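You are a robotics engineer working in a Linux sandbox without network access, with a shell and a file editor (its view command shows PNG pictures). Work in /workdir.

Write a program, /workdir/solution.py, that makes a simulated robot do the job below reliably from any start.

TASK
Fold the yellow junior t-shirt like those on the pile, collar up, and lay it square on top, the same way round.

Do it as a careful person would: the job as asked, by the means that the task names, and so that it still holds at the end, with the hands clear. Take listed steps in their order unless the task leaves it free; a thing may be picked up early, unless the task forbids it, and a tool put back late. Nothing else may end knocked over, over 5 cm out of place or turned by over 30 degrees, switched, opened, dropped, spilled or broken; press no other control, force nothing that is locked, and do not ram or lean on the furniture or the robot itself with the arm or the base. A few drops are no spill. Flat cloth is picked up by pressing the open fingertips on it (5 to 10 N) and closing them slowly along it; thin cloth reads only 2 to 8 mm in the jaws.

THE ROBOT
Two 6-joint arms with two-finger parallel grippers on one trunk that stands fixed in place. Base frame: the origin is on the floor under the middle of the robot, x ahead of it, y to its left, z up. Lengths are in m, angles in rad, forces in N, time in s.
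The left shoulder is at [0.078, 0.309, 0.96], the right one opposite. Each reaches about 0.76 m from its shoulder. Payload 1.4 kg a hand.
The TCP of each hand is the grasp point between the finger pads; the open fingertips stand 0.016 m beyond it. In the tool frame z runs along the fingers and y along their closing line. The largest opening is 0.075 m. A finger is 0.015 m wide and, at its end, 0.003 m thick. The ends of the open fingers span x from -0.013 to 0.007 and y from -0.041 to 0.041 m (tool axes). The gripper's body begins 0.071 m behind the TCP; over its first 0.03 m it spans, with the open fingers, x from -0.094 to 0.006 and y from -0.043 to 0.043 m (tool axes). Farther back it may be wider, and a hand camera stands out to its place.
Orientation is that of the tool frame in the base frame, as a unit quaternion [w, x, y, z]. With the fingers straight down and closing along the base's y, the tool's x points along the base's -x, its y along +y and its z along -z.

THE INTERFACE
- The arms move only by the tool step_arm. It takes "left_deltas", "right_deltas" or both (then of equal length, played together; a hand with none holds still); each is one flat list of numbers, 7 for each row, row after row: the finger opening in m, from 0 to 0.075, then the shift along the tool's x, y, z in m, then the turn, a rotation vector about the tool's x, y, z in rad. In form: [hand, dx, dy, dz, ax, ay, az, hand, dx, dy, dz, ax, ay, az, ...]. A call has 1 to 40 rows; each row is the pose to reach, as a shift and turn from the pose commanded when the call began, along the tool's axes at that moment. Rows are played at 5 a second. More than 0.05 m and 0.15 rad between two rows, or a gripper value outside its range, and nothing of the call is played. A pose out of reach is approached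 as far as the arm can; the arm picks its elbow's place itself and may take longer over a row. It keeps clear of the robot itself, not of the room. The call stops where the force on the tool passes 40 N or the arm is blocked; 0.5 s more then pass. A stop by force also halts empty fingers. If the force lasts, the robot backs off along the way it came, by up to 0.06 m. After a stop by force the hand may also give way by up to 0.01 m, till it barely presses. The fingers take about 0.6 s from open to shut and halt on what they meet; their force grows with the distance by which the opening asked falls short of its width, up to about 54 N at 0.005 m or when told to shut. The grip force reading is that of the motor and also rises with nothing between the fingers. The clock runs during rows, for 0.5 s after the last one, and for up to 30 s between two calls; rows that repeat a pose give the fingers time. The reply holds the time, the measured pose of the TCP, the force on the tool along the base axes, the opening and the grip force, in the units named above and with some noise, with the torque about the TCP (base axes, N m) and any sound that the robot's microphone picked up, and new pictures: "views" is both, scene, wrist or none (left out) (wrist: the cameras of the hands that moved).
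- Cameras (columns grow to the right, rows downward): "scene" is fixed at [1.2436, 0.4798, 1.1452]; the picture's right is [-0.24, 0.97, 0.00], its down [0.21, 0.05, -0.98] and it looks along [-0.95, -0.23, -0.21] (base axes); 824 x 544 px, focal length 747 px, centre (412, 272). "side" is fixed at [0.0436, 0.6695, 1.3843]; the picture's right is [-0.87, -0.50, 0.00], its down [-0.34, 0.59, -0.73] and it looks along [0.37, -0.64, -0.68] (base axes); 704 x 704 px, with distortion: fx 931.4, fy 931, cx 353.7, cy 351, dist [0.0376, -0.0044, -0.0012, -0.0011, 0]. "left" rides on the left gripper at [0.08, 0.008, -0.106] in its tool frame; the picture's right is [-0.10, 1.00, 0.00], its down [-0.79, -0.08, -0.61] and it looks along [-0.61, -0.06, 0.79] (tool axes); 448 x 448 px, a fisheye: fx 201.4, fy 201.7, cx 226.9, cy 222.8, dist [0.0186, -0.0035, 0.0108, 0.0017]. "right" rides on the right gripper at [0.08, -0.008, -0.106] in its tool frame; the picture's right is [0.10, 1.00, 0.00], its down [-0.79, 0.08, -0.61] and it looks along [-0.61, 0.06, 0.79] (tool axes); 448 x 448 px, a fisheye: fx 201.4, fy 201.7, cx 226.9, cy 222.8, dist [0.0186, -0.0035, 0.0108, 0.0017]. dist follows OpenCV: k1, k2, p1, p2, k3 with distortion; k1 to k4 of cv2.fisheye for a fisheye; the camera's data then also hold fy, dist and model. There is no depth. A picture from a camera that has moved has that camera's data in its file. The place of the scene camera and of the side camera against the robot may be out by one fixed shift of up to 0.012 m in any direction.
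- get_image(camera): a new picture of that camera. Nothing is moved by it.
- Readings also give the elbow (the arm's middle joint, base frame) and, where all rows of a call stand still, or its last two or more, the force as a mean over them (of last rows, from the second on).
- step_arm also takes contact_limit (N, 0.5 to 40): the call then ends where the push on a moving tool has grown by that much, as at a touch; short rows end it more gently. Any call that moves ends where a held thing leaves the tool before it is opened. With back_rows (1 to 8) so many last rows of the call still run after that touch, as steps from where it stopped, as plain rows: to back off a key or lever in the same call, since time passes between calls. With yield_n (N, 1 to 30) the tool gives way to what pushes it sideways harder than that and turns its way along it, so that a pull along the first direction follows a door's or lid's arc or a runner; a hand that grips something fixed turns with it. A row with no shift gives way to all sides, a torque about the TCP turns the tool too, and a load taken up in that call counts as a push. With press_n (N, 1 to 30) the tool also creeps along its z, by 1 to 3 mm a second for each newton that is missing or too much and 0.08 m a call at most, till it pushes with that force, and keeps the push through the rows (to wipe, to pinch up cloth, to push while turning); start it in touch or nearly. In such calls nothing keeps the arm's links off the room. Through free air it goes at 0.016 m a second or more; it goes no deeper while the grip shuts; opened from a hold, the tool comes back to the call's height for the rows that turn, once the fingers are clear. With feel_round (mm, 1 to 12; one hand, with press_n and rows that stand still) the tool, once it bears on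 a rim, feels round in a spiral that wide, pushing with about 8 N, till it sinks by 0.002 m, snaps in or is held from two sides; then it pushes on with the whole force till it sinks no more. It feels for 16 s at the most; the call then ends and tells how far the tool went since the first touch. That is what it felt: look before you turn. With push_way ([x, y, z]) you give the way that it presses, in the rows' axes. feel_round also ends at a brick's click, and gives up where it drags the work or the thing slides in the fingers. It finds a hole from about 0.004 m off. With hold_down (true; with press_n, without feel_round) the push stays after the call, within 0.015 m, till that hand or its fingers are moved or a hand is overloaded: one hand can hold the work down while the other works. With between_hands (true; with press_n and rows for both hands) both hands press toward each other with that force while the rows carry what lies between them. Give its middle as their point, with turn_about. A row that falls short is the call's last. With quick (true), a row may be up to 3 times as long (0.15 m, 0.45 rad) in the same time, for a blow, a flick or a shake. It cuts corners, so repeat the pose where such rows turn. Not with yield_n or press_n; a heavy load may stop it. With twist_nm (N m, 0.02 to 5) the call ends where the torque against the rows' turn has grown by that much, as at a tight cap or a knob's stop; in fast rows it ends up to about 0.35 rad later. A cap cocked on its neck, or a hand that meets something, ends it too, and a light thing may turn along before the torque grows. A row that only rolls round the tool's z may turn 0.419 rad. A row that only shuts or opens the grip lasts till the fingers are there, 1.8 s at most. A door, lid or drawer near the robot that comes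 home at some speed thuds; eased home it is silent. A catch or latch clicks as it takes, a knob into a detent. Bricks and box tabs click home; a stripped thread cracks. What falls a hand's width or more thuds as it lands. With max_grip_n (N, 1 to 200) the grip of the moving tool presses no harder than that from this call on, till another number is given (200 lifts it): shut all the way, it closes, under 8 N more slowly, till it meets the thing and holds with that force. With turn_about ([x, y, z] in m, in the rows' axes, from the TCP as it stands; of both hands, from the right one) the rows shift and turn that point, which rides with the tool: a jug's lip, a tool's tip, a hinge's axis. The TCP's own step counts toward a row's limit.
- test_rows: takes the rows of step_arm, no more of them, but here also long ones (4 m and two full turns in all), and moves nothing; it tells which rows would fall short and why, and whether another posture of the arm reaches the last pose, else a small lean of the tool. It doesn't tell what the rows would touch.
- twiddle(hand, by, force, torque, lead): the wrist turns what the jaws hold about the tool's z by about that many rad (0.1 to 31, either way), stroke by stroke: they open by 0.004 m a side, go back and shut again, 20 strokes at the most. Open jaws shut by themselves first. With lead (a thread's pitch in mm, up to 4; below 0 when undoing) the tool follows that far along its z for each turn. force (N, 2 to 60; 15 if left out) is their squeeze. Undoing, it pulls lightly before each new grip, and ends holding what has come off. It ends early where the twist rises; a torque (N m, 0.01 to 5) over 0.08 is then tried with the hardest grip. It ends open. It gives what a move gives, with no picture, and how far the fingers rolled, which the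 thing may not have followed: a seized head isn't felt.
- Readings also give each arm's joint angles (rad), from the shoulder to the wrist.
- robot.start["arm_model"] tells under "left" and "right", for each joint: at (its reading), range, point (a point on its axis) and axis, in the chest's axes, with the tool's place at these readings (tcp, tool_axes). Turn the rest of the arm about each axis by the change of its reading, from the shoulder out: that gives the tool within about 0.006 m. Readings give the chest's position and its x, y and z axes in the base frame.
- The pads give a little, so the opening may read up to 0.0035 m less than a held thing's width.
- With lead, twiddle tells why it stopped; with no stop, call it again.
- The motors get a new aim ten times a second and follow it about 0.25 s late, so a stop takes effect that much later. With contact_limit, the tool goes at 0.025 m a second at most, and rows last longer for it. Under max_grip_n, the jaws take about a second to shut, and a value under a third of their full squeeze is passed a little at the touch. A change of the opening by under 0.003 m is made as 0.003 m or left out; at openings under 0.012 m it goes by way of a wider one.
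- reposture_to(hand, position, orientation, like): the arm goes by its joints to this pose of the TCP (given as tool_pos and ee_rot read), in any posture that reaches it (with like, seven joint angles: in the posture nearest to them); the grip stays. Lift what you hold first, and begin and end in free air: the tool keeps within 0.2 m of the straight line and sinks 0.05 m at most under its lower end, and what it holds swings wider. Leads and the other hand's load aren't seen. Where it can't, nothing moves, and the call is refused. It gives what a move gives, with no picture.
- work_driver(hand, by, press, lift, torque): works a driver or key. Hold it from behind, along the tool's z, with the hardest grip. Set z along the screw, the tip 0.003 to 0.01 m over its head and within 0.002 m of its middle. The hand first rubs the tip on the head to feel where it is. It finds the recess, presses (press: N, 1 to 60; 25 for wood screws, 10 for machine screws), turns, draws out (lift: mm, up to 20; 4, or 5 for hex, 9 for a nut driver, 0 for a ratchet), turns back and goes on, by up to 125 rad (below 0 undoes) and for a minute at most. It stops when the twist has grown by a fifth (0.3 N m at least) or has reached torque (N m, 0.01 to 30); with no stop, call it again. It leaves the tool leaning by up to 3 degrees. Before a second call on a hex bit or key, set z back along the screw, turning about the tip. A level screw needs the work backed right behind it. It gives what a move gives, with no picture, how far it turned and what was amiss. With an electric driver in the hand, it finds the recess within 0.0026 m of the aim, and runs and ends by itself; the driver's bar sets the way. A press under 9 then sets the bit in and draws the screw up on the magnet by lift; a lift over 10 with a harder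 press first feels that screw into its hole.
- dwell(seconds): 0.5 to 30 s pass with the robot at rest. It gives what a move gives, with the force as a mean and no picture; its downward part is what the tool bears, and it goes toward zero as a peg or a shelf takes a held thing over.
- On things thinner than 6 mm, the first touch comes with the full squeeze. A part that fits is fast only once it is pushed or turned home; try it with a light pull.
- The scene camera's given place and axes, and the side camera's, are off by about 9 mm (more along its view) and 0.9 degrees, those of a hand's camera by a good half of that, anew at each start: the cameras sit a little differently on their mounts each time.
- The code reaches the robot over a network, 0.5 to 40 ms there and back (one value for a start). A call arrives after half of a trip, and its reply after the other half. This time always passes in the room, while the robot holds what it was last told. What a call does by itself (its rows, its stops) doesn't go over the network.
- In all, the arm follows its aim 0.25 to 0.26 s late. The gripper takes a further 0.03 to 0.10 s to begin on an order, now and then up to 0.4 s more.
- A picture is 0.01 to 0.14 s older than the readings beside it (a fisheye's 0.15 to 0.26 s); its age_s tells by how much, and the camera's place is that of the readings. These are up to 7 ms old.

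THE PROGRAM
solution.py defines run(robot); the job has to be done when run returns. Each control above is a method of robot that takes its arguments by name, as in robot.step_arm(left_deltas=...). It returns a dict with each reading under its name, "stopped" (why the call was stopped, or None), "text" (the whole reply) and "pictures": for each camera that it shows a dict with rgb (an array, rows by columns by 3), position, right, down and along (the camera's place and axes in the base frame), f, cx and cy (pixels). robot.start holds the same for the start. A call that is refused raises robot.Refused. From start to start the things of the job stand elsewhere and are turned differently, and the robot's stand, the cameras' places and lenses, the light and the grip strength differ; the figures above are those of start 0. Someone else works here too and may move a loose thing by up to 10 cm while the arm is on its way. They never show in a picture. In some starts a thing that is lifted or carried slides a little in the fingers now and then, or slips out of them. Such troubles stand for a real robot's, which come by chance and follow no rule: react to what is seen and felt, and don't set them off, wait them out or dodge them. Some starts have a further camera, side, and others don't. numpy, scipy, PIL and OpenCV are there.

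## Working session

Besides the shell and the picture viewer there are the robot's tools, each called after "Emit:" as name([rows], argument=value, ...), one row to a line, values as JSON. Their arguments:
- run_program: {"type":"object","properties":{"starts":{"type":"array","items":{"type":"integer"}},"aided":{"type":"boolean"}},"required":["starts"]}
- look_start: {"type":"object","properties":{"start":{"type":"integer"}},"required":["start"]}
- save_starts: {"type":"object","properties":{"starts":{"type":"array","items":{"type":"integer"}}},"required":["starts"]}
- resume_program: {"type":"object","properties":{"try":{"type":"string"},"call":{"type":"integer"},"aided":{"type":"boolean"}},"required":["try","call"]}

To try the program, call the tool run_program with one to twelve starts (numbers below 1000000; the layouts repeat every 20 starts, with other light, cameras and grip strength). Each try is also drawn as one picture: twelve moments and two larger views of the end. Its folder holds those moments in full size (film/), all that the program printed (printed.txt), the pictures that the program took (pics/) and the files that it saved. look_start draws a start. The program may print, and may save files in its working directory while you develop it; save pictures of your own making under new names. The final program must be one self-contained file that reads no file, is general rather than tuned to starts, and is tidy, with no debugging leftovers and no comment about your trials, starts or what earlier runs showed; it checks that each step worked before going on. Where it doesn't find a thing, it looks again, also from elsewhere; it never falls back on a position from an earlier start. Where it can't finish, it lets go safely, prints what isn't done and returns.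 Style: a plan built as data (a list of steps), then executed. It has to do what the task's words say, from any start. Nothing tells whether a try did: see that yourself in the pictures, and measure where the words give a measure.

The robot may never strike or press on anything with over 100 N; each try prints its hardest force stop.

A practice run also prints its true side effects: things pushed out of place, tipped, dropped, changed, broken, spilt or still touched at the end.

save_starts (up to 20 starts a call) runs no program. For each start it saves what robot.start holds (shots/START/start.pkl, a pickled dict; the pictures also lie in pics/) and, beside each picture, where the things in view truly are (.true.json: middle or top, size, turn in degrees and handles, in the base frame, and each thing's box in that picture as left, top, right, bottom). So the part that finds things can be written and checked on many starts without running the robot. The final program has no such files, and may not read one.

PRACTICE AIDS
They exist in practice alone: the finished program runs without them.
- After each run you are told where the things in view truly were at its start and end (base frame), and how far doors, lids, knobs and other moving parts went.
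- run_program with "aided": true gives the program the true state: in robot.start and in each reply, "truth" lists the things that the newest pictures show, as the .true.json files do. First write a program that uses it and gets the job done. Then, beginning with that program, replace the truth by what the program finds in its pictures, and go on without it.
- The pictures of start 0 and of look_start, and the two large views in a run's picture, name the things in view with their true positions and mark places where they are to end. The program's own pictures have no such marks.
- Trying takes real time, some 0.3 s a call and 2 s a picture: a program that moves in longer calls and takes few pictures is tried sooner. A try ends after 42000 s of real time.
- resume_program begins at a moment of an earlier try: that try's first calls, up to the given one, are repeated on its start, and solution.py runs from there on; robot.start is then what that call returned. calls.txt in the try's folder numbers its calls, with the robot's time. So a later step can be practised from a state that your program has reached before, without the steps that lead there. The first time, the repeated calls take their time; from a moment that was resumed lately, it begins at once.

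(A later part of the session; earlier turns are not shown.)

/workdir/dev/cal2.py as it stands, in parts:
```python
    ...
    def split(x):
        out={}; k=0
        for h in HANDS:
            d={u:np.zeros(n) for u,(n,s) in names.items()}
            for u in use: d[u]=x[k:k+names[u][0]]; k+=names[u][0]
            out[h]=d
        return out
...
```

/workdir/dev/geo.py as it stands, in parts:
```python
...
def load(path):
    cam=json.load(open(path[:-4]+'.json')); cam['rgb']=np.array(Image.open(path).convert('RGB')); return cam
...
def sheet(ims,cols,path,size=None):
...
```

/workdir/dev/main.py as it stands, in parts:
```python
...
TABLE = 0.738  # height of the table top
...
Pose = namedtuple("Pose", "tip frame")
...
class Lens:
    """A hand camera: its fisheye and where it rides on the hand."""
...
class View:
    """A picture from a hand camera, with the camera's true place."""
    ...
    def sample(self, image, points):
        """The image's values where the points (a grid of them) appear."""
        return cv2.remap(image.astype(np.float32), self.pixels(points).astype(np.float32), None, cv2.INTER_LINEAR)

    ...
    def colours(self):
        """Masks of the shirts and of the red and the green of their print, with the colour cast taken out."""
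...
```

View /workdir/v/s.png

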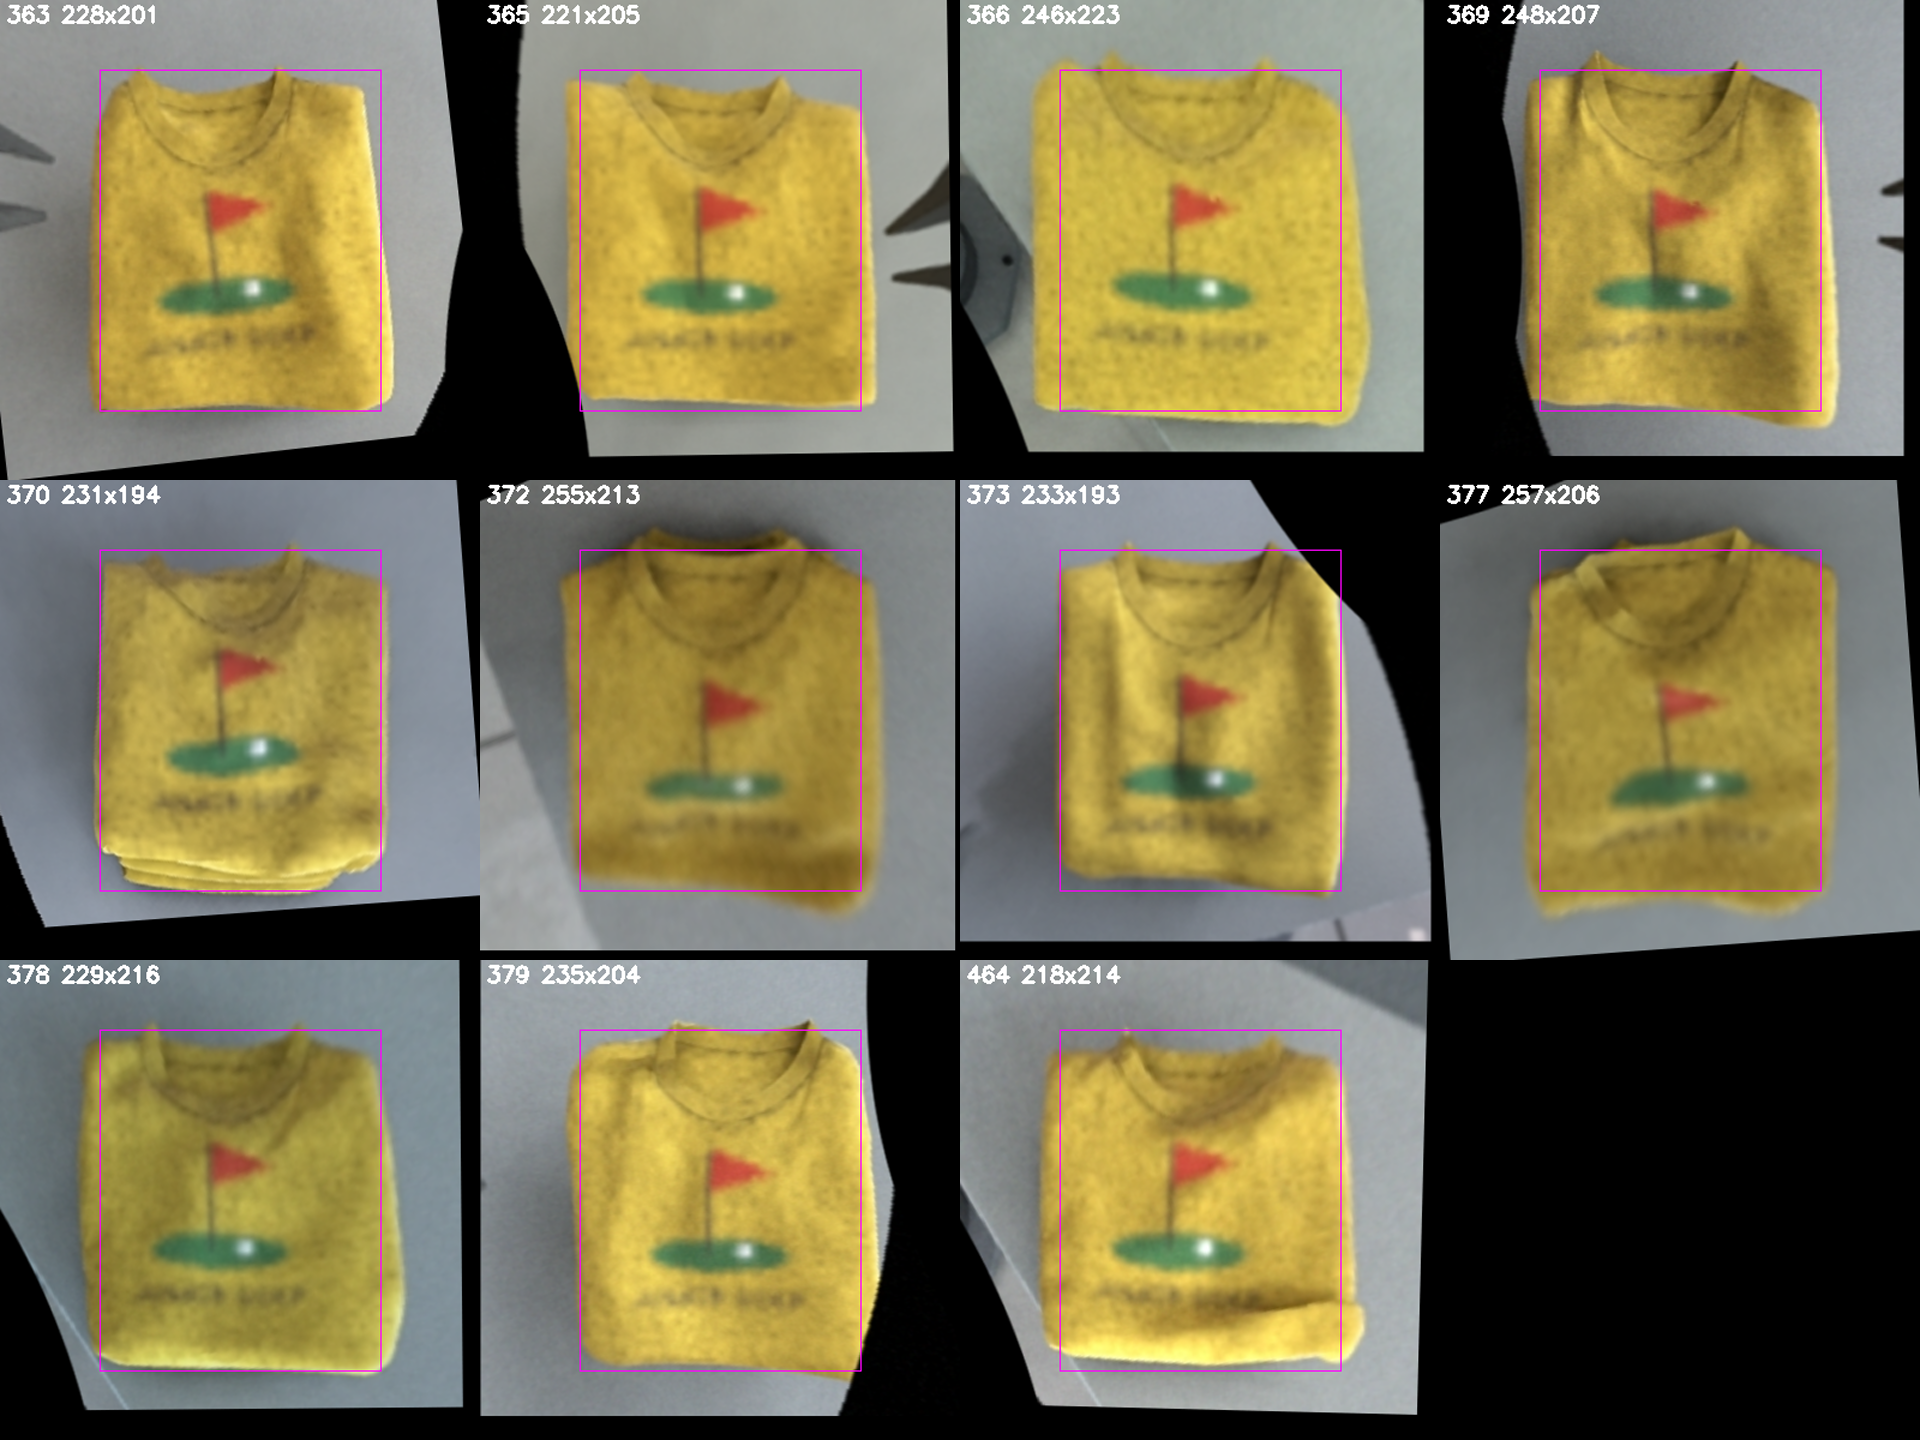

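View /workdir/runs/128_start380/film.png

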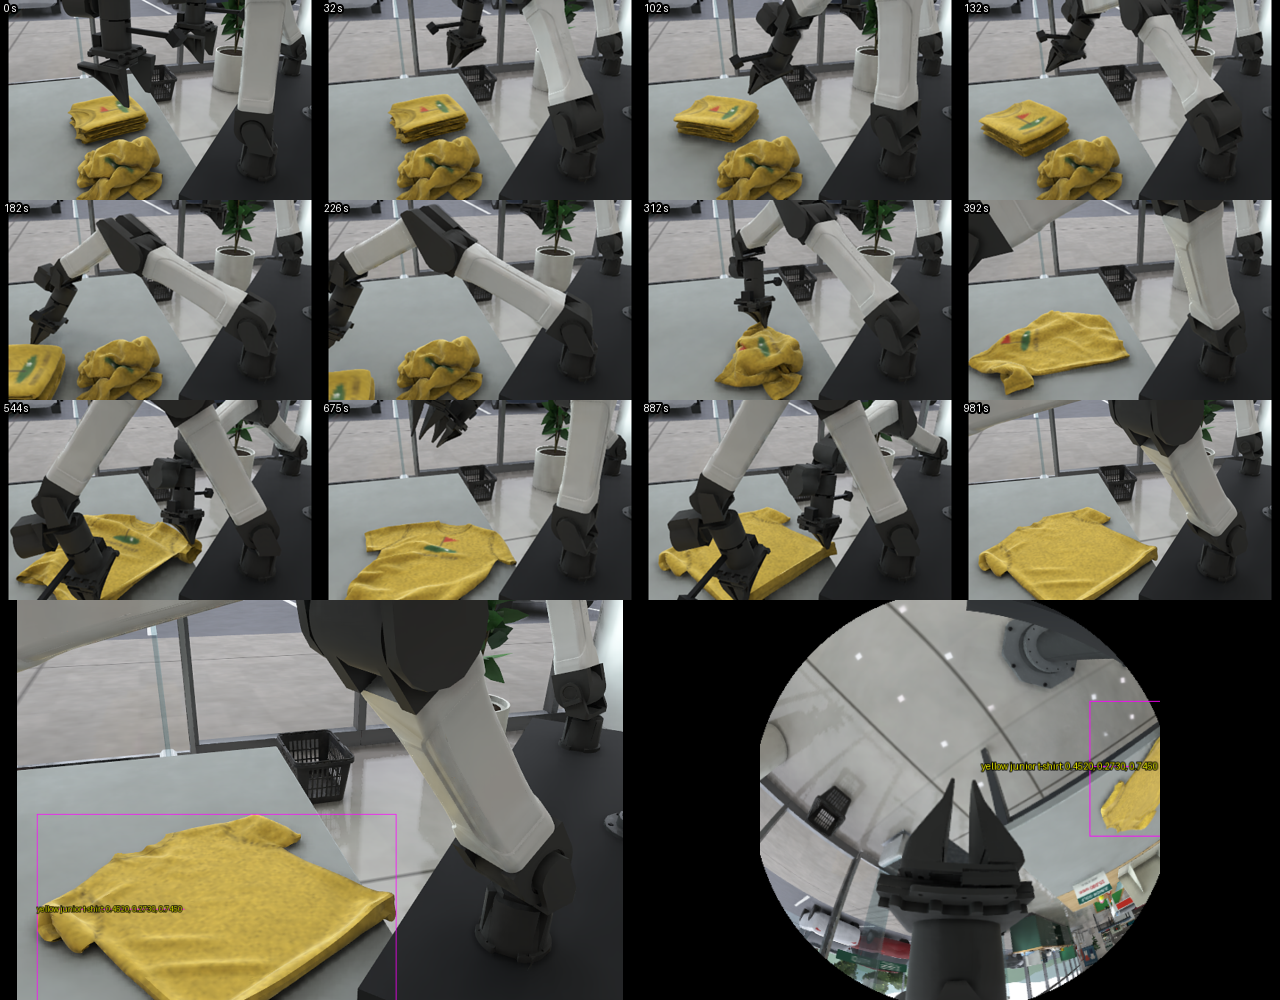

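```bash
cd /workdir; ls runs/128_start380/pics | grep left.png | tr '\n' ' '; echo; cat dev/stage.py; awk '{printf "%s:%s ", $1,$2}' runs/128_start380/calls.txt | cut -c1-5000
```

```text
000_left.png 001_left.png 002_left.png 004_left.png 005_left.png 007_left.png 008_left.png 010_left.png 011_left.png 013_left.png 014_left.png 016_left.png 017_left.png 038_left.png 056_left.png 074_left.png 091_left.png 108_left.png 125_left.png 141_left.png 158_left.png 174_left.png 191_left.png 192_left.png 193_left.png 216_left.png 217_left.png 235_left.png 236_left.png 238_left.png 240_left.png 241_left.png 263_left.png 264_left.png 291_left.png 293_left.png 308_left.png 309_left.png 310_left.png 312_left.png 314_left.png 315_left.png 329_left.png 330_left.png 344_left.png 345_left.png 346_left.png 349_left.png 350_left.png 351_left.png 377_left.png 379_left.png 391_left.png 392_left.png 394_left.png 396_left.png 397_left.png 398_left.png 410_left.png 411_left.png 424_left.png 425_left.png 426_left.png 428_left.png 444_left.png 459_left.png 461_left.png 463_left.png 
#!/usr/bin/env python3
"""stage.py half|flat size RUN [starts]: top view (collar up) of the last look at the half-folded / flat shirt in unaided runs"""
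import sys,os,glob
from main import *
import geo
def view(f):
    c=geo.load(f); v=View.__new__(View); v.rgb=c['rgb']; v.position=np.array(c['position'])
    v.lens=Lens(c,Pose(np.zeros(3),np.eye(3))); v.axes=v.lens.mount.frame; v.clear=v.lens.clear>0; v.yellow,v.red,v.green=v.colours(); return v
ims=[]; what=sys.argv[1]; Z=.753 if what=='half' else .743; n=440; R=.23 if what=='half' else .3; K=int(os.environ.get('K',1))
for d in sorted(glob.glob(f'/workdir/runs/{int(sys.argv[3]):03d}_start*')):
    s=d.split('start')[1]
    if sys.argv[4:] and s not in sys.argv[4:]: continue
    C=[]
    for f in sorted(glob.glob(d+'/pics/*_[lr]*.png'))[::-1]:
        k=int(os.path.basename(f)[:3])
        if C and k<C[0][4]-3: break
        v=view(f)
        for S in prints([v],Z,(.5,.1),.3):
            p=place_of([S],Z); a=np.linspace(R,-R,n); g=np.stack(np.meshgrid(a-(0 if what=='half' else .11),a,[0.],indexing='ij'),-1)[:,:,0]@turn(2,p.heading).T+at(p.middle,Z)
            Y=lambda x,y: v.sample(v.yellow,(at(p.middle,Z)+turn(2,p.heading)@[x,y,0])[None,None])[0,0]>.5
            N=lambda x,y: v.sample(v.clear&~v.yellow,(at(p.middle,Z)+turn(2,p.heading)@[x,y,0])[None,None])[0,0]>.5
            ok=Y(.04,.15) and Y(.04,-.15) and (N(-.2,0) if what=='half' else Y(-.25,0))
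            if ok:
                clear=v.sample(v.clear,g)[60:-60,40:-40].mean(); C.append((length(at(v.position-p.middle,0))+3*(1-clear),f,v,g,k))
    for _,f,v,g,k in sorted(C,key=lambda c:c[0])[:K]:
        im=v.sample(v.rgb,g).astype('u1'); im=np.clip(im*(150/np.median(im[n//2-40:n//2+40,n//2-60:n//2+60,0])),0,255).astype('u1')
        cv2.putText(im,'%s %s'%(s,os.path.basename(f)[:5]),(5,18),0,.6,(255,255,255),2); ims.append(im)
geo.sheet(ims,4,'/workdir/v/s.png',int(sys.argv[2]))
1:2.2 2:6.0 3:9.5 4:12.8 5:17.0 6:22.3 7:26.0 8:32.5 9:37.3 10:62.6 11:66.9 12:72.5 13:85.3 14:87.2 15:88.4 16:89.1 17:89.8 18:90.5 19:91.2 20:92.2 21:93.3 22:94.6 23:95.8 24:97.1 25:98.4 26:100.0 27:101.9 28:103.6 29:107.1 30:109.0 31:110.1 32:110.8 33:111.5 34:112.3 35:113.4 36:115.0 37:116.3 38:117.2 39:118.2 40:119.1 41:120.4 42:122.3 43:126.3 44:132.1 45:134.0 46:135.2 47:135.9 48:136.6 49:137.3 50:138.4 51:139.6 52:140.9 53:141.8 54:142.7 55:143.8 56:145.3 57:147.2 58:148.9 59:150.4 60:152.3 61:153.4 62:154.1 63:154.9 64:155.6 65:156.7 66:158.2 67:159.6 68:160.6 69:161.5 70:162.4 71:163.9 72:165.9 73:167.5 74:168.7 75:170.6 76:171.8 77:172.5 78:173.2 79:173.9 80:175.0 81:176.3 82:177.8 83:179.0 84:179.9 85:181.0 86:182.3 87:184.3 88:186.0 89:187.7 90:189.7 91:190.8 92:191.5 93:192.2 94:193.0 95:194.1 96:195.2 97:196.5 98:197.4 99:198.4 100:199.7 101:201.2 102:203.1 103:204.7 104:206.2 105:208.3 106:209.4 107:210.2 108:210.9 109:211.6 110:212.7 111:213.9 112:215.2 113:216.3 114:217.0 115:217.7 116:219.0 117:220.9 118:222.5 119:223.7 120:225.8 121:226.9 122:227.6 123:228.3 124:229.0 125:230.2 126:231.3 127:232.8 128:233.9 129:235.0 130:236.2 131:237.7 132:239.6 133:241.7 134:243.6 135:245.5 136:246.6 137:247.4 138:248.2 139:248.9 140:250.0 141:251.1 142:252.4 143:253.8 144:254.9 145:256.2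 146:257.5 147:259.5 148:266.0 149:267.9 150:270.0 151:271.1 152:271.8 153:272.5 154:273.2 155:274.4 156:275.7 157:276.6 158:277.5 159:278.4 160:279.3 161:280.8 162:282.5 163:284.6 164:290.5 165:296.2 166:301.9 167:303.8 168:305.0 169:305.7 170:310.0 171:311.9 172:314.1 173:315.3 174:316.9 175:323.0 176:325.0 177:326.1 178:326.8 179:330.9 180:332.2 181:334.0 182:335.2 183:336.7 184:337.4 185:341.4 186:347.1 187:352.6 188:354.5 189:355.8 190:359.9 191:364.1 192:365.0 193:366.0 194:367.1 195:372.2 196:373.6 197:374.3 198:375.0 199:376.3 200:377.4 201:378.8 202:382.6 203:384.8 204:386.2 205:392.1 206:399.2 207:407.1 208:412.3 209:414.2 210:415.3 211:416.0 212:419.9 213:422.3 214:424.0 215:425.1 216:426.7 217:430.9 218:432.9 219:434.2 220:434.9 221:439.0 222:440.4 223:442.5 224:443.6 225:445.4 226:446.1 227:449.6 228:457.6 229:463.7 230:465.6 231:466.8 232:470.9 233:474.2 234:476.0 235:477.1 236:478.6 237:484.1 238:486.1 239:487.3 240:489.8 241:495.0 242:496.4 243:497.8 244:498.7 245:500.0 246:504.9 247:506.3 248:507.0 249:507.7 250:509.0 251:510.2 252:511.6 253:515.7 254:517.8 255:521.0 256:523.0 257:524.1 258:524.8 259:528.5 260:533.1 261:534.6 262:536.2 263:537.2 264:544.0 265:545.3 266:546.5 267:547.8 268:554.7 269:561.8 270:569.8 271:571.6 272:577.6 273:583.8 274:589.6 275:593.8 276:595.8 277:596.9 278:597.6 279:601.7 280:606.3 281:607.2 282:608.3 283:613.0 284:614.4 285:615.6 286:616.9 287:621.1 288:623.2 289:626.4 290:628.4 291:629.6 292:630.3 293:633.9 294:638.5 295:639.8 296:640.7 297:646.7 298:648.0 299:649.1 300:650.4 301:657.4 302:664.4 303:672.4 304:674.9 305:680.8 306:687.7 307:691.8 308:698.9 309:700.8 310:701.9 311:705.8 312:708.4 313:710.1 314:711.2 315:712.8 316:718.6 317:720.6 318:721.7 319:722.4 320:726.4 321:730.9 322:731.9 323:732.8 324:733.7 325:738.3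 326:739.6 327:740.3 328:741.0 329:742.4 330:743.5 331:744.8 332:748.8 333:751.0 334:754.7 335:756.6 336:757.8 337:758.5 338:762.0 339:766.6 340:768.2 341:774.6 342:775.9 343:777.0 344:778.4 345:785.3 346:792.4 347:800.4 348:802.6 349:808.6 350:815.6 351:824.2 352:828.8 353:830.7 354:832.0 355:836.0 356:840.9 357:842.3 358:847.0 359:848.4 360:849.5 361:850.8 362:856.6 363:861.8 364:866.0 365:867.9 366:869.6 367:870.3 368:873.9 369:878.5 370:879.9 371:886.7 372:888.0 373:889.1 374:890.6 375:897.6 376:904.7 377:912.7 378:915.3 379:921.2 380:927.7 381:929.6 382:930.8 383:931.5 384:932.2 385:932.9 386:934.0 387:935.4 388:936.3 389:937.0 390:937.7 391:938.4 392:939.7 393:941.7 394:948.2 395:954.9 396:956.8 397:958.0 398:958.7 399:959.4 400:960.1 401:961.2 402:962.5 403:963.5 404:964.2 405:964.9 406:965.6 407:967.0 408:969.1 409:975.9 410:976.8 411:978.0 412:978.9 413:980.0 414:980.9 
```

```bash
cd /workdir; cat src/d_find.py src/e_push.py
```

```text
# ---------------------------------------------------------------- finding things

def disc(radius):
    return np.hypot(*np.mgrid[-radius:radius + 1, -radius:radius + 1]) < radius + 0.5


class Plot:
    """A square grid on the table, for pictures from above."""

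    def __init__(self, middle, reach, cell):
        self.middle, self.cell = at(middle, 0), cell
        steps = np.arange(-reach, reach + cell / 2, cell)
        self.points = self.middle + np.stack(np.meshgrid(steps, steps, [0.0], indexing="ij"), -1)[:, :, 0]

    def seen(self, views, images, z):
        """Each view's image on the level z; not a number where that view is blocked."""
        points = self.points + z * UP
        return np.array([np.where(view.sample(view.clear, points) > 0.99, view.sample(image, points), np.nan)
                         for view, image in zip(views, images)])

    def cloth(self, views, z):
        """The cells on the level z that look yellow from everywhere."""
        seen = self.seen(views, [view.yellow for view in views], z)
        return (seen > 0.5).any(0) & ~(seen <= 0.5).any(0)


class Outline:
    """The convex outline of points on the table."""

    def __init__(self, points):
        self.edges = ConvexHull(np.asarray(points)[:, :2]).equations

    def depth(self, points):
        """How far points lie inside; below zero, outside."""
        return -(points[..., :2] @ self.edges[:, :2].T + self.edges[:, 2]).max(-1)


def find_table(views, pile):
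    """The table top: the rectangle round the area about the shirts that looks smooth from all sides."""
    plot = Plot(pile, 1.0, 0.005)
    logs = plot.seen(views, [np.log(view.rgb.mean(-1) + 8) for view in views], TABLE)
    slopes = np.sort(np.hypot(*np.gradient(ndimage.gaussian_filter(logs, (0, 1, 1), truncate=2), axis=(1, 2))), 0)
    slope = np.take_along_axis(slopes, np.isfinite(slopes).sum(0)[None] // 2 % len(views), 0)[0]
    near, ahead = length(plot.points - plot.middle) < 0.45, plot.points[..., 0] > 0.17
    labels, _ = ndimage.label(ndimage.binary_opening(ahead & (slope < 3 * np.nanpercentile(slope[near], 20)), disc(6)))
    top = labels == np.bincount(labels[near & (labels > 0)]).argmax()
    top |= plot.cloth(views, TABLE) & near & ahead & (length(plot.points - plot.middle) < 0.16)
    return Outline(cv2.boxPoints(cv2.minAreaRect(plot.points[top][:, :2].astype(np.float32))))


def rectangle(place, back, front, half_width):
    """Points round a rectangle about a place, or about many."""
    along, across = combinations([back, (back + front) / 2, front], [-half_width, 0, half_width])
    offsets = np.column_stack([along, across, np.zeros(9)])
    return np.asarray(place.middle)[..., None, :] + offsets @ turn(2, -np.asarray(place.heading))


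def pile_points(place):
    return rectangle(place, -HALF[0], *HALF)


Print = namedtuple("Print", "view flag green")  # a view, and the pixels of the flag and of the green under it


def blobs(view, mask, z, least, most):
    """The pixels that show the middles of the mask's patches whose area on the level z fits."""
    labels, count = ndimage.label(mask)
    rim = ndimage.binary_dilation(~view.clear, iterations=3)
    for label, box in enumerate(ndimage.find_objects(labels), 1):
        rows, columns = np.array(np.nonzero(labels[box] == label)) + [[box[0].start], [box[1].start]]
        if len(rows) >= 6 and not rim[rows, columns].any():
            pixels = np.column_stack([columns, rows])
            points = view.ground(pixels, z)
            areas = abs(np.cross(view.ground(pixels + [1, 0], z) - points, view.ground(pixels + [0, 1], z) - points)[:, 2])
            if least < areas.sum() < most:
                yield view.pixels(areas @ points / areas.sum())


def prints(views, z, near, within):
    """Every sight of the shirts' print near a spot, taken to lie on the level z."""
    found = []
    for view in views:
        green = ndimage.binary_fill_holes(ndimage.binary_closing(view.green))
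        greens = list(blobs(view, green, z, 0.0011, 0.0035))
        for flag in blobs(view, view.red, z, 0.0002, 0.0016):
            point = view.ground(flag, z)
            found += [Print(view, flag, spot) for spot in greens
                      if 0.046 < length(point - view.ground(spot, z)) < 0.07 and length(point - at(near, z)) < within]
    return found


def place_of(sights, z):
    """Where a folded shirt lies, from sights of its print; near sights count most."""
    flags, greens = (np.array([sight.view.ground(sight[part], z) for sight in sights]) for part in (1, 2))
    weights = np.linalg.norm(flags - [sight.view.position for sight in sights], axis=1) ** -4.0
    flag, green = (np.average(points, axis=0, weights=weights) for points in (flags, greens))
    heading = bearing(flag - green) - bearing(FLAG - GREEN)
    return Place(at(flag - turn(2, heading) @ FLAG, 0), wrap(heading))


def agreeing(sights, z):
    """The largest group of sights that show the print at one place."""
    flags = np.array([sight.view.ground(sight.flag, z) for sight in sights]).reshape(-1, 3)
    close = np.linalg.norm(flags[:, None] - flags, axis=-1) < 0.045
    return [sight for sight, member in zip(sights, max(close, key=sum, default=[])) if member]


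def relief(views, plot):
    """The height of the cloth on the pile: for each cell, the level on which the views' shading agrees best."""
    levels = PILE_TOP + np.arange(-0.016, 0.07, 0.002)
    shades = [np.log(view.rgb[..., :2].mean(-1) + 8) for view in views]
    scores = []
    for z in levels:
        points, patterns = plot.points + z * UP, []
        for view, shade in zip(views, shades):
            pattern = view.sample(shade, points)
            pattern -= ndimage.gaussian_filter(pattern, 2)
            patterns.append(view.sample(view.yellow, points) * pattern / np.sqrt(ndimage.gaussian_filter(pattern ** 2, 2) + 1e-5))
        scores.append(np.sum(patterns, 0) ** 2 - np.sum(np.square(patterns), 0))
    scores = ndimage.gaussian_filter(np.array(scores), (0.8, 2.5, 2.5))
    heights = np.where(scores.max(0) > 1.4, levels[scores.argmax(0)], levels[0])
    return ndimage.grey_opening(ndimage.median_filter(heights, 7), footprint=disc(4))


def bulges(views, pile):
    """The spots where the shirt on the pile stands up, the highest first."""
    plot = Plot(pile.middle, 0.17, 0.002)
    excess = np.maximum(0, relief(views, plot) - PILE_TOP - 0.031)
    excess = ndimage.gaussian_filter(excess, 2) * (excess > 0) * (Outline(pile_points(pile)).depth(plot.points) > 0.012)
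    spots = []
    while excess.any():
        spots.append(plot.points[np.unravel_index(excess.argmax(), excess.shape)])
        excess[length(plot.points - spots[-1]) < 0.045] = 0
    return spots


def rim(plot, cloth, step=0.002):
    """Evenly spaced points round the largest patch, anticlockwise, as complex numbers."""
    cells = max(cv2.findContours(cloth.astype(np.uint8), cv2.RETR_EXTERNAL, cv2.CHAIN_APPROX_NONE)[0], key=len)[:, 0]
    points = ndimage.gaussian_filter1d(plot.points[cells[:, 1], cells[:, 0]] @ [1, 1j, 0], 1, mode="wrap")
    points = np.r_[points, points[0]]
    way = np.r_[0, np.cumsum(abs(np.diff(points)))]
    return np.interp(np.arange(0, way[-1], step), way, points)


def flat(number):
    """The point or direction on the table that a complex number stands for."""
    return np.stack([number.real, number.imag, 0 * number.real], -1)


def right_angles(points, step=0.002):
    """Where a rim makes a clean right angle: the corner, the ways of its long and short leg, and the misfit."""
    found = []
    for points, left in ((points, 1j), (points[::-1], -1j)):
        offsets = np.arange(-32, 20)
        ideal = np.where(offsets < 0, 1, left) * offsets * step
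        parts = points[(np.arange(len(points))[:, None] + offsets) % len(points)]
        ways = np.exp(1j * np.angle(parts @ (ideal - ideal.mean()).conj()))
        corners = parts.mean(1) - ways * ideal.mean()
        misfits = np.sqrt((abs(parts - corners[:, None] - ways[:, None] * ideal) ** 2).mean(1))
        best = (misfits == ndimage.minimum_filter1d(misfits, 21, mode="wrap")) & (misfits < 0.003)
        found += zip(corners[best], -ways[best], left * ways[best], misfits[best])
    return found


class Shape:
    """The loose shirt as seen from above."""

    def __init__(self, views, plot, table, pile):
        self.plot, self.table = plot, table
        room = (table.depth(plot.points) > -0.06) & (Outline(pile_points(pile)).depth(plot.points) < -0.012)
        labels, _ = ndimage.label(ndimage.binary_opening(plot.cloth(views, TABLE + 0.004) & room, disc(round(0.004 / plot.cell))))
        self.cloth = ndimage.binary_fill_holes(labels == 1 + np.bincount(labels.ravel(), minlength=2)[1:].argmax())
        self.area = self.cloth.sum() * plot.cell ** 2
        if self.area < 0.01:
            raise Setback("the loose shirt is not in sight")
        self.sights = ndimage.binary_dilation(self.cloth, iterations=25) & (
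            plot.seen(views, [view.yellow for view in views], TABLE + 0.004) > 0.5)
        self.rim = rim(plot, self.cloth)
        self.middle = plot.points[self.cloth].mean(0)

    def cuff(self):
        """A corner that lies flat and looks square from most sides, and the ways of its long and short edge."""
        found = [angle for sight in self.sights if (sight & self.cloth).sum() > 700
                 for angle in right_angles(rim(self.plot, sight)) if abs(angle[0] - self.rim).min() < 0.018]
        if not found:
            return None
        corners, longs, shorts, misfits = map(np.array, zip(*found))
        votes = ((abs(corners[:, None] - corners) < 0.02) & (abs(longs[:, None] - longs) < 0.3)
                 & (abs(shorts[:, None] - shorts) < 0.3)) / (1 + (misfits / 0.0012) ** 2)
        return [flat(np.average(part, weights=max(votes, key=sum))) for part in (corners, longs, shorts)]

    def end(self, heading):
        """The left and the right corner of the end that points against this heading."""
        points = flat(self.rim)
        along = points @ unit(heading)
        points = points[along < along.min() + 0.14]
        return [points[(points @ unit(heading + side * 0.75 * np.pi)).argmax()] for side in (1, -1)]

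    def around(self, place):
        """The rim as seen from a place: ahead and to the left, as complex numbers."""
        return (self.rim - place.middle @ [1, 1j, 0]) * np.exp(-1j * place.heading)

    def squared(self, place):
        """The place, turned square to the shirt's straight edges behind it."""
        points = self.around(place)
        slants = np.angle((np.roll(points, 15) - np.roll(points, -15)) ** 4) / 4
        edges = (points.real < -0.06) & (abs(slants) < 0.3) & (self.table.depth(flat(self.rim)) > 0.015)
        return Place(place.middle, place.heading + (np.median(slants[edges]) if edges.any() else 0))

    def span(self, place, band):
        """How far the shirt reaches back and ahead along a band through a place."""
        points = self.around(place)
        points = points[abs(points.imag) < band].real
        return (points.min(), points.max()) if len(points) else (0.0, 0.0)

    def covers(self, place, back, front, half_width):
        """The share that the shirt covers of a rectangle about a place, as far as that is on the table."""
        inside = Outline(rectangle(place, back, front, half_width)).depth(self.plot.points) > 0
        return self.cloth[inside & (self.table.depth(self.plot.points) > 0.015)].mean()

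    def outermost(self, heading):
        points = flat(self.rim)
        return points[(points @ unit(heading)).argmax()]

    def outline(self):
        return Outline([self.outermost(way) for way in rad(np.arange(0, 360, 30))])

    def farthest(self, point):
        points = flat(self.rim)
        return points[length(points - point).argmax()]
# ---------------------------------------------------------------- sliding the pile

# A fingertip pushes on a face (0: toward the collar, then on round to the left), so far to the left
# of the pile's point of balance, over that distance.
Stroke = namedtuple("Stroke", "face side distance")
Obstacle = namedtuple("Obstacle", "outline margin cost")  # the cost is for each metre by which the pile comes too near
BALANCE = -0.008  # that point, from the pile's middle toward the collar
DEPTHS, SIDES_OF_FACE = HALF[[0, 1, 0, 1]] + [BALANCE, 0, -BALANCE, 0], np.array([0.054, 0.064, 0.054, 0.064])
GYRATION = 0.0061  # square of the radius at which the table's friction acts on the pile


def pushed(place, stroke, share=1.0):
    """Where a stroke, or a share of it, leaves the pile."""
    distance = share * stroke.distance
    swing = -distance * stroke.side / GYRATION
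    way, heading = place.heading + stroke.face * np.pi / 2 + swing / 2, place.heading + swing
    chord = (distance * np.sinc(swing / 2 / np.pi))[..., None] * unit(way)
    return Place(place.middle + chord + BALANCE * (unit(place.heading) - unit(heading)), heading)


def contact(place, stroke):
    """Where the fingertip is when it touches the pile, and which way it pushes."""
    way = place.heading + stroke.face * np.pi / 2
    offset = stroke.side[..., None] * unit(way + np.pi / 2) - DEPTHS[stroke.face][..., None] * unit(way)
    return place.middle + BALANCE * unit(place.heading) + offset, way


def misplacement(place, goal):
    return length(place.middle - goal.middle), abs(wrap(place.heading - goal.heading))


class Pusher:
    """Plans strokes on the pile's lowest shirt that take the pile to a goal."""

    # Without and with the folded shirt riding on it: the pile's top, the force that slides it, how near its goal it
    # should end, and how near to the arm's base and how far from it it can be pushed, by the angle between push and arm.
    ANGLES = rad([0, 30, 60, 90, 120, 150, 180])
    BARE = PILE_TOP + 0.003, 1.5, 0.03, [0.33, 0.25, 0.21, 0, 0, 0, 0], [0.715, 0.72, 0.685, 0.645, 0.56, 0.48, 0.41]
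    LADEN = PILE_TOP + 0.04, 1.9, 0.022, [0.38, 0.3, 0.24, 0, 0, 0, 0], [0.715, 0.715, 0.67, 0.6, 0.5, 0.43, 0.38]
    ACROSS = unit(rad([[24], [-24]]))  # an arm that reaches across the robot stays ahead of a line with this normal
    CELL, CELLS = np.array([0.02, 0.02, rad(10)]), np.array([27, 75, 29])  # the grid of places: x, y, turn from the goal
    CORNER = np.array([0.24, -0.74, rad(-140)])
    HOPELESS, DRAGGING = 8.0, 2.0  # costs: of a pile that no strokes take to the goal, and of dragging it there instead
    # The corners of the closed fingertips, and the rest of the hand: fingers, body, rail, camera and wrist.
    FINGERTIPS = np.column_stack(combinations([-0.005, 0.01], [-0.004, 0.004], [0.0]))
    HAND = np.array([(x, side * y, -z) for side in (-1, 1) for x, y, z in [
        *((x, y, z) for y, z in ((0.01, 0.02), (0.019, 0.04), (0.031, 0.055), (0.032, 0.08)) for x in (0.01, -0.005 - z)),
        (0.01, 0.043, 0.087), (-0.091, 0.043, 0.087), (-0.037, 0.068, 0.116), (-0.105, 0, 0.116),
        (0.075, 0.02, 0.1), (0.105, 0.02, 0.125), (-0.041, 0.04, 0.18)]])

    def __init__(self, arms, table, goal, load, obstacle=None, outward=False):
        """Work out, for a grid of places, the cost of getting to the goal from each, or outward from it to each."""
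        self.arms, self.table, self.goal, self.obstacle = arms, table, goal, obstacle
        self.top, self.force, self.tolerance, *self.reach = load
        self.failed = []  # where strokes began that came to grief
        self.visited = []  # where the pile has been
        self.corner = goal.middle - self.CELL * np.round((goal.middle - self.CORNER) / self.CELL)  # one cell is the goal
        grid = self.corner + self.CELL * np.column_stack(combinations(*map(range, self.CELLS)))
        places = Place(grid * [1, 1, 0], goal.heading + grid[:, 2])
        usable = np.nonzero(table.depth(places.middle) > 0.08)[0]
        moves = []
        for stroke in map(Stroke._make, zip(*self.strokes(7, [0.02, 0.04, 0.065, 0.095]))):
            costs = self.cost(pushed(select(places, usable), stroke, -1.0 * outward), stroke).min(0)
            starts = usable[np.isfinite(costs)]
            moves.append((starts.astype(np.int32), costs[np.isfinite(costs)].astype(np.float32),
                          self.cells(pushed(select(places, starts), stroke, -1.0 if outward else 1.0))))
        values = self.untidiness(places)
        for _ in range(14):
            self.values = ndimage.gaussian_filter(values.reshape(self.CELLS), 0.4)
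            for starts, costs, ends in moves:
                values[starts] = np.minimum(values[starts], costs + self.lookup(ends))

    def strokes(self, sides, distances):
        """Strokes that keep well away from the pile's corners."""
        face, side, distance = combinations(np.arange(4), np.linspace(-1, 1, sides), distances)
        strokes = Stroke(face, side * SIDES_OF_FACE[face], distance)
        return select(strokes, abs(pushed(Place(0, 0), strokes).heading) < 0.85)

    def cells(self, places):
        grid = np.column_stack([places.middle[:, :2], wrap(places.heading - self.goal.heading)])
        return ((grid - self.corner) / self.CELL).T.astype(np.float32)

    def lookup(self, cells):
        return ndimage.map_coordinates(self.values, cells, order=1, cval=self.HOPELESS)

    def untidiness(self, place):
        """The cost of leaving the pile at a place."""
        away, askew = misplacement(place, self.goal)
        error = (away ** 2 + (0.12 * askew) ** 2) / self.tolerance ** 2
        return np.minimum(0.2 * error + 0.1 * error ** 2, self.HOPELESS)

    def remaining(self, places):
        """The cost of getting to the goal from each place."""
        return np.minimum(self.untidiness(places), self.lookup(self.cells(places)))

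    def or_dragged(self, places):
        """The same, or that of dragging the pile where that is less."""
        return np.minimum(self.remaining(places), self.DRAGGING + 3 * misplacement(places, self.goal)[0])

    def cost(self, place, stroke):
        """The cost of strokes for each hand."""
        margins, trespass = 1.0, 0.0
        for share in (0, 1):
            now = pushed(place, stroke, share)
            tip, way = contact(now, stroke)
            offsets = tip - [[at(self.arms[hand].base, 0)] for hand in HANDS]
            angles = abs(wrap(way - bearing(offsets)))
            near, far = (np.interp(angles, self.ANGLES, limits) for limits in self.reach)
            for margin in (self.table.depth(now.middle) - 0.08, self.table.depth(tip - 0.03 * unit(way)),
                           tip[:, 0] - 0.245 - 0.11 * np.maximum(0, np.cos(way)), length(offsets) - near,
                           far - length(offsets), (offsets * self.ACROSS).sum(-1)):
                margins = np.minimum(margins, margin)
            if self.obstacle:
                points = np.concatenate([pile_points(now), (tip - 0.03 * unit(way))[:, None]], 1)
                trespass += self.obstacle.cost * np.maximum(0, self.obstacle.outline.depth(points).max(1) + self.obstacle.margin)
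        return np.where(margins < 0, np.inf,
                        0.13 + 10 * stroke.distance ** 2 + 6 * np.maximum(0, 0.02 - margins) + trespass)

    def drag_goal(self, place, reluctance):
        """Where the pile is best drawn in to before it is pushed; that is where it is if strokes alone do better."""
        shifts = 0.02 * np.column_stack(combinations(np.arange(-9, 10), np.arange(-6, 7), [0]))
        shifts = shifts[shifts @ unit(bearing(-place.middle)) >= 0.7 * length(shifts)]
        places = Place(place.middle + shifts, np.full(len(shifts), place.heading))
        return places.middle[np.argmin(self.remaining(places) + reluctance * shifts.any(1) + 3 * length(shifts))]

    def next_stroke(self, place):
        """The best stroke, with the hand for it and its path; None if the pile is best left where it is."""
        strokes = self.strokes(19, np.arange(0.018, 0.1, 0.011))
        ends = pushed(place, strokes)
        totals = self.cost(place, strokes) + self.remaining(ends)
        for away, askew in (misplacement(ends, earlier) for earlier in self.visited):
            totals += 0.25 * np.exp(-(away / 0.035) ** 2 - (askew / 0.3) ** 2)
        self.visited.append(place)
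        for tip in self.failed:
            totals += length(contact(place, strokes)[0] - tip) < 0.04
        for side, index in zip(*np.unravel_index(np.argsort(totals, axis=None)[:150], totals.shape)):
            if totals[side, index] < self.untidiness(place):
                hand, stroke = HANDS[side], select(strokes, index)
                path = self.path(hand, place, stroke)
                if path:
                    return stroke, hand, path
        return None

    def postures(self, hand, tip, way, stroke):
        """Postures, with their costs, in which the closed fingers meet the pile steeply, and at its lowest shirt first."""
        arm = self.arms[hand]
        yaw, tilt, lean = combinations(rad(np.arange(-110, 111, 10)), rad([8, 14, 21, 28, 35, 43]), rad(np.arange(-50, 51, 10)))
        frames = spin(-tilt[:, None] * unit(way + np.pi / 2)) @ downward(bearing(tip - arm.base) + yaw, lean, way + np.pi / 2)
        ends, body = (points @ frames.transpose(0, 2, 1) for points in (self.FINGERTIPS, self.HAND))
        leading = ends[np.arange(len(ends)), (ends @ unit(way)).argmax(1)]
        lowest = ends[..., 2].min(1)
        q, _ = solved = arm.solve(tip - np.column_stack([leading[:, :2], lowest]), frames)
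        freedom = np.minimum(arm.freedom(*solved, arm.pose(q).tip, frames), 2.8 - q[:, 2])
        heights = body[..., 2] - lowest[:, None]
        behind = np.minimum(*((leading[:, None] - body) @ unit(way + error) for error in (-0.1, 0.1)))
        beside = abs(stroke.side + (body - leading[:, None]) @ unit(way + np.pi / 2)) - HALF[1 - stroke.face % 2] - 0.02
        clearance = np.minimum(np.max([TABLE + heights - self.top - 0.01, behind - 0.05 * heights, beside], 0),
                               heights - 0.006 + 0.1 * self.HAND[:, 2]).min(1)
        wedge = (behind / heights)[:, self.HAND[:, 2] == -0.02].min(1)
        fault = 40 * np.maximum(0, 0.08 - freedom) + 300 * np.maximum(0, -clearance)
        return q, fault + 0.2 * (1 + frames[:, 2, 2]) + 0.6 * np.maximum(0, wedge - 0.15) + 40 * (leading[:, 2] - lowest)

    def path(self, hand, place, stroke):
        """The hand's poses from before a stroke till after it, and the forces it exerts; None if it has none."""
        tips, ways = contact(pushed(place, stroke, np.array([0, 0, 0.25, 0.5, 0.75, 1, 1])), stroke)
        ahead, loaded = np.array([[-0.025, 0, 0.003, 0.003, 0.003, 0.003, -0.02], [0, 0.3, 1, 1, 1, 1, 0]])
        layers = []
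        for tip, way in zip(tips + ahead[:, None] * unit(ways) + TABLE * UP, ways):
            q, cost = self.postures(hand, tip, way, stroke)
            q, cost = q[cost < 1], cost[cost < 1]
            if not len(q):
                return None
            totals = cost[None] + (layers[-1][2][:, None] + ((q - layers[-1][0][:, None]) ** 2).sum(-1) if layers else 0)
            layers.append((q, totals.argmin(0), totals.min(0)))
        choice, path = layers[-1][2].argmin(), []
        for q, came_from, _ in layers[::-1]:
            path.insert(0, q[choice])
            choice = came_from[choice]
        if abs(np.diff(path, axis=0)).max() < 0.9:
            return self.arms[hand].pose(np.array(path)), self.force * loaded[:, None] * unit(ways)
        return None
```

```bash
cd /workdir/dev; cat > tops.py <<'EOF'
#!/usr/bin/env python3
"""tops.py size rundir x y R n,n,...: top views (x up, y left) of the hand pictures"""
import sys,os,glob
from main import *
import geo
def view(f):
    c=geo.load(f); v=View.__new__(View); v.rgb=c['rgb']; v.position=np.array(c['position'])
    v.lens=Lens(c,Pose(np.zeros(3),np.eye(3))); v.axes=v.lens.mount.frame; v.clear=v.lens.clear>0; v.yellow,v.red,v.green=v.colours(); return v
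x,y,R=map(float,sys.argv[3:6]); n=500; a=np.linspace(R,-R,n); g=np.stack(np.meshgrid(a+x,a+y,[TABLE],indexing='ij'),-1)[:,:,0]; ims=[]
for k in sys.argv[6].split(','):
    V=[view(f) for f in glob.glob(f'/workdir/runs/{sys.argv[2]}/pics/{k}*.png')]
    v=max(V,key=lambda v:v.sample(v.clear,g)[100:-100,100:-100].mean()); im=v.sample(v.rgb,g).astype('u1')
    cv2.putText(im,k,(5,18),0,.6,(255,255,255),2); ims.append(im)
geo.sheet(ims,4,'/workdir/v/s.png',int(sys.argv[1]))
EOF
rm -f ../v/s.png; python3 tops.py 480 128_start380 .45 .25 .36 192,216,217,235,240,263,291,308,314,329,344,350,377,391,397,410
```

```text
(no output)
```

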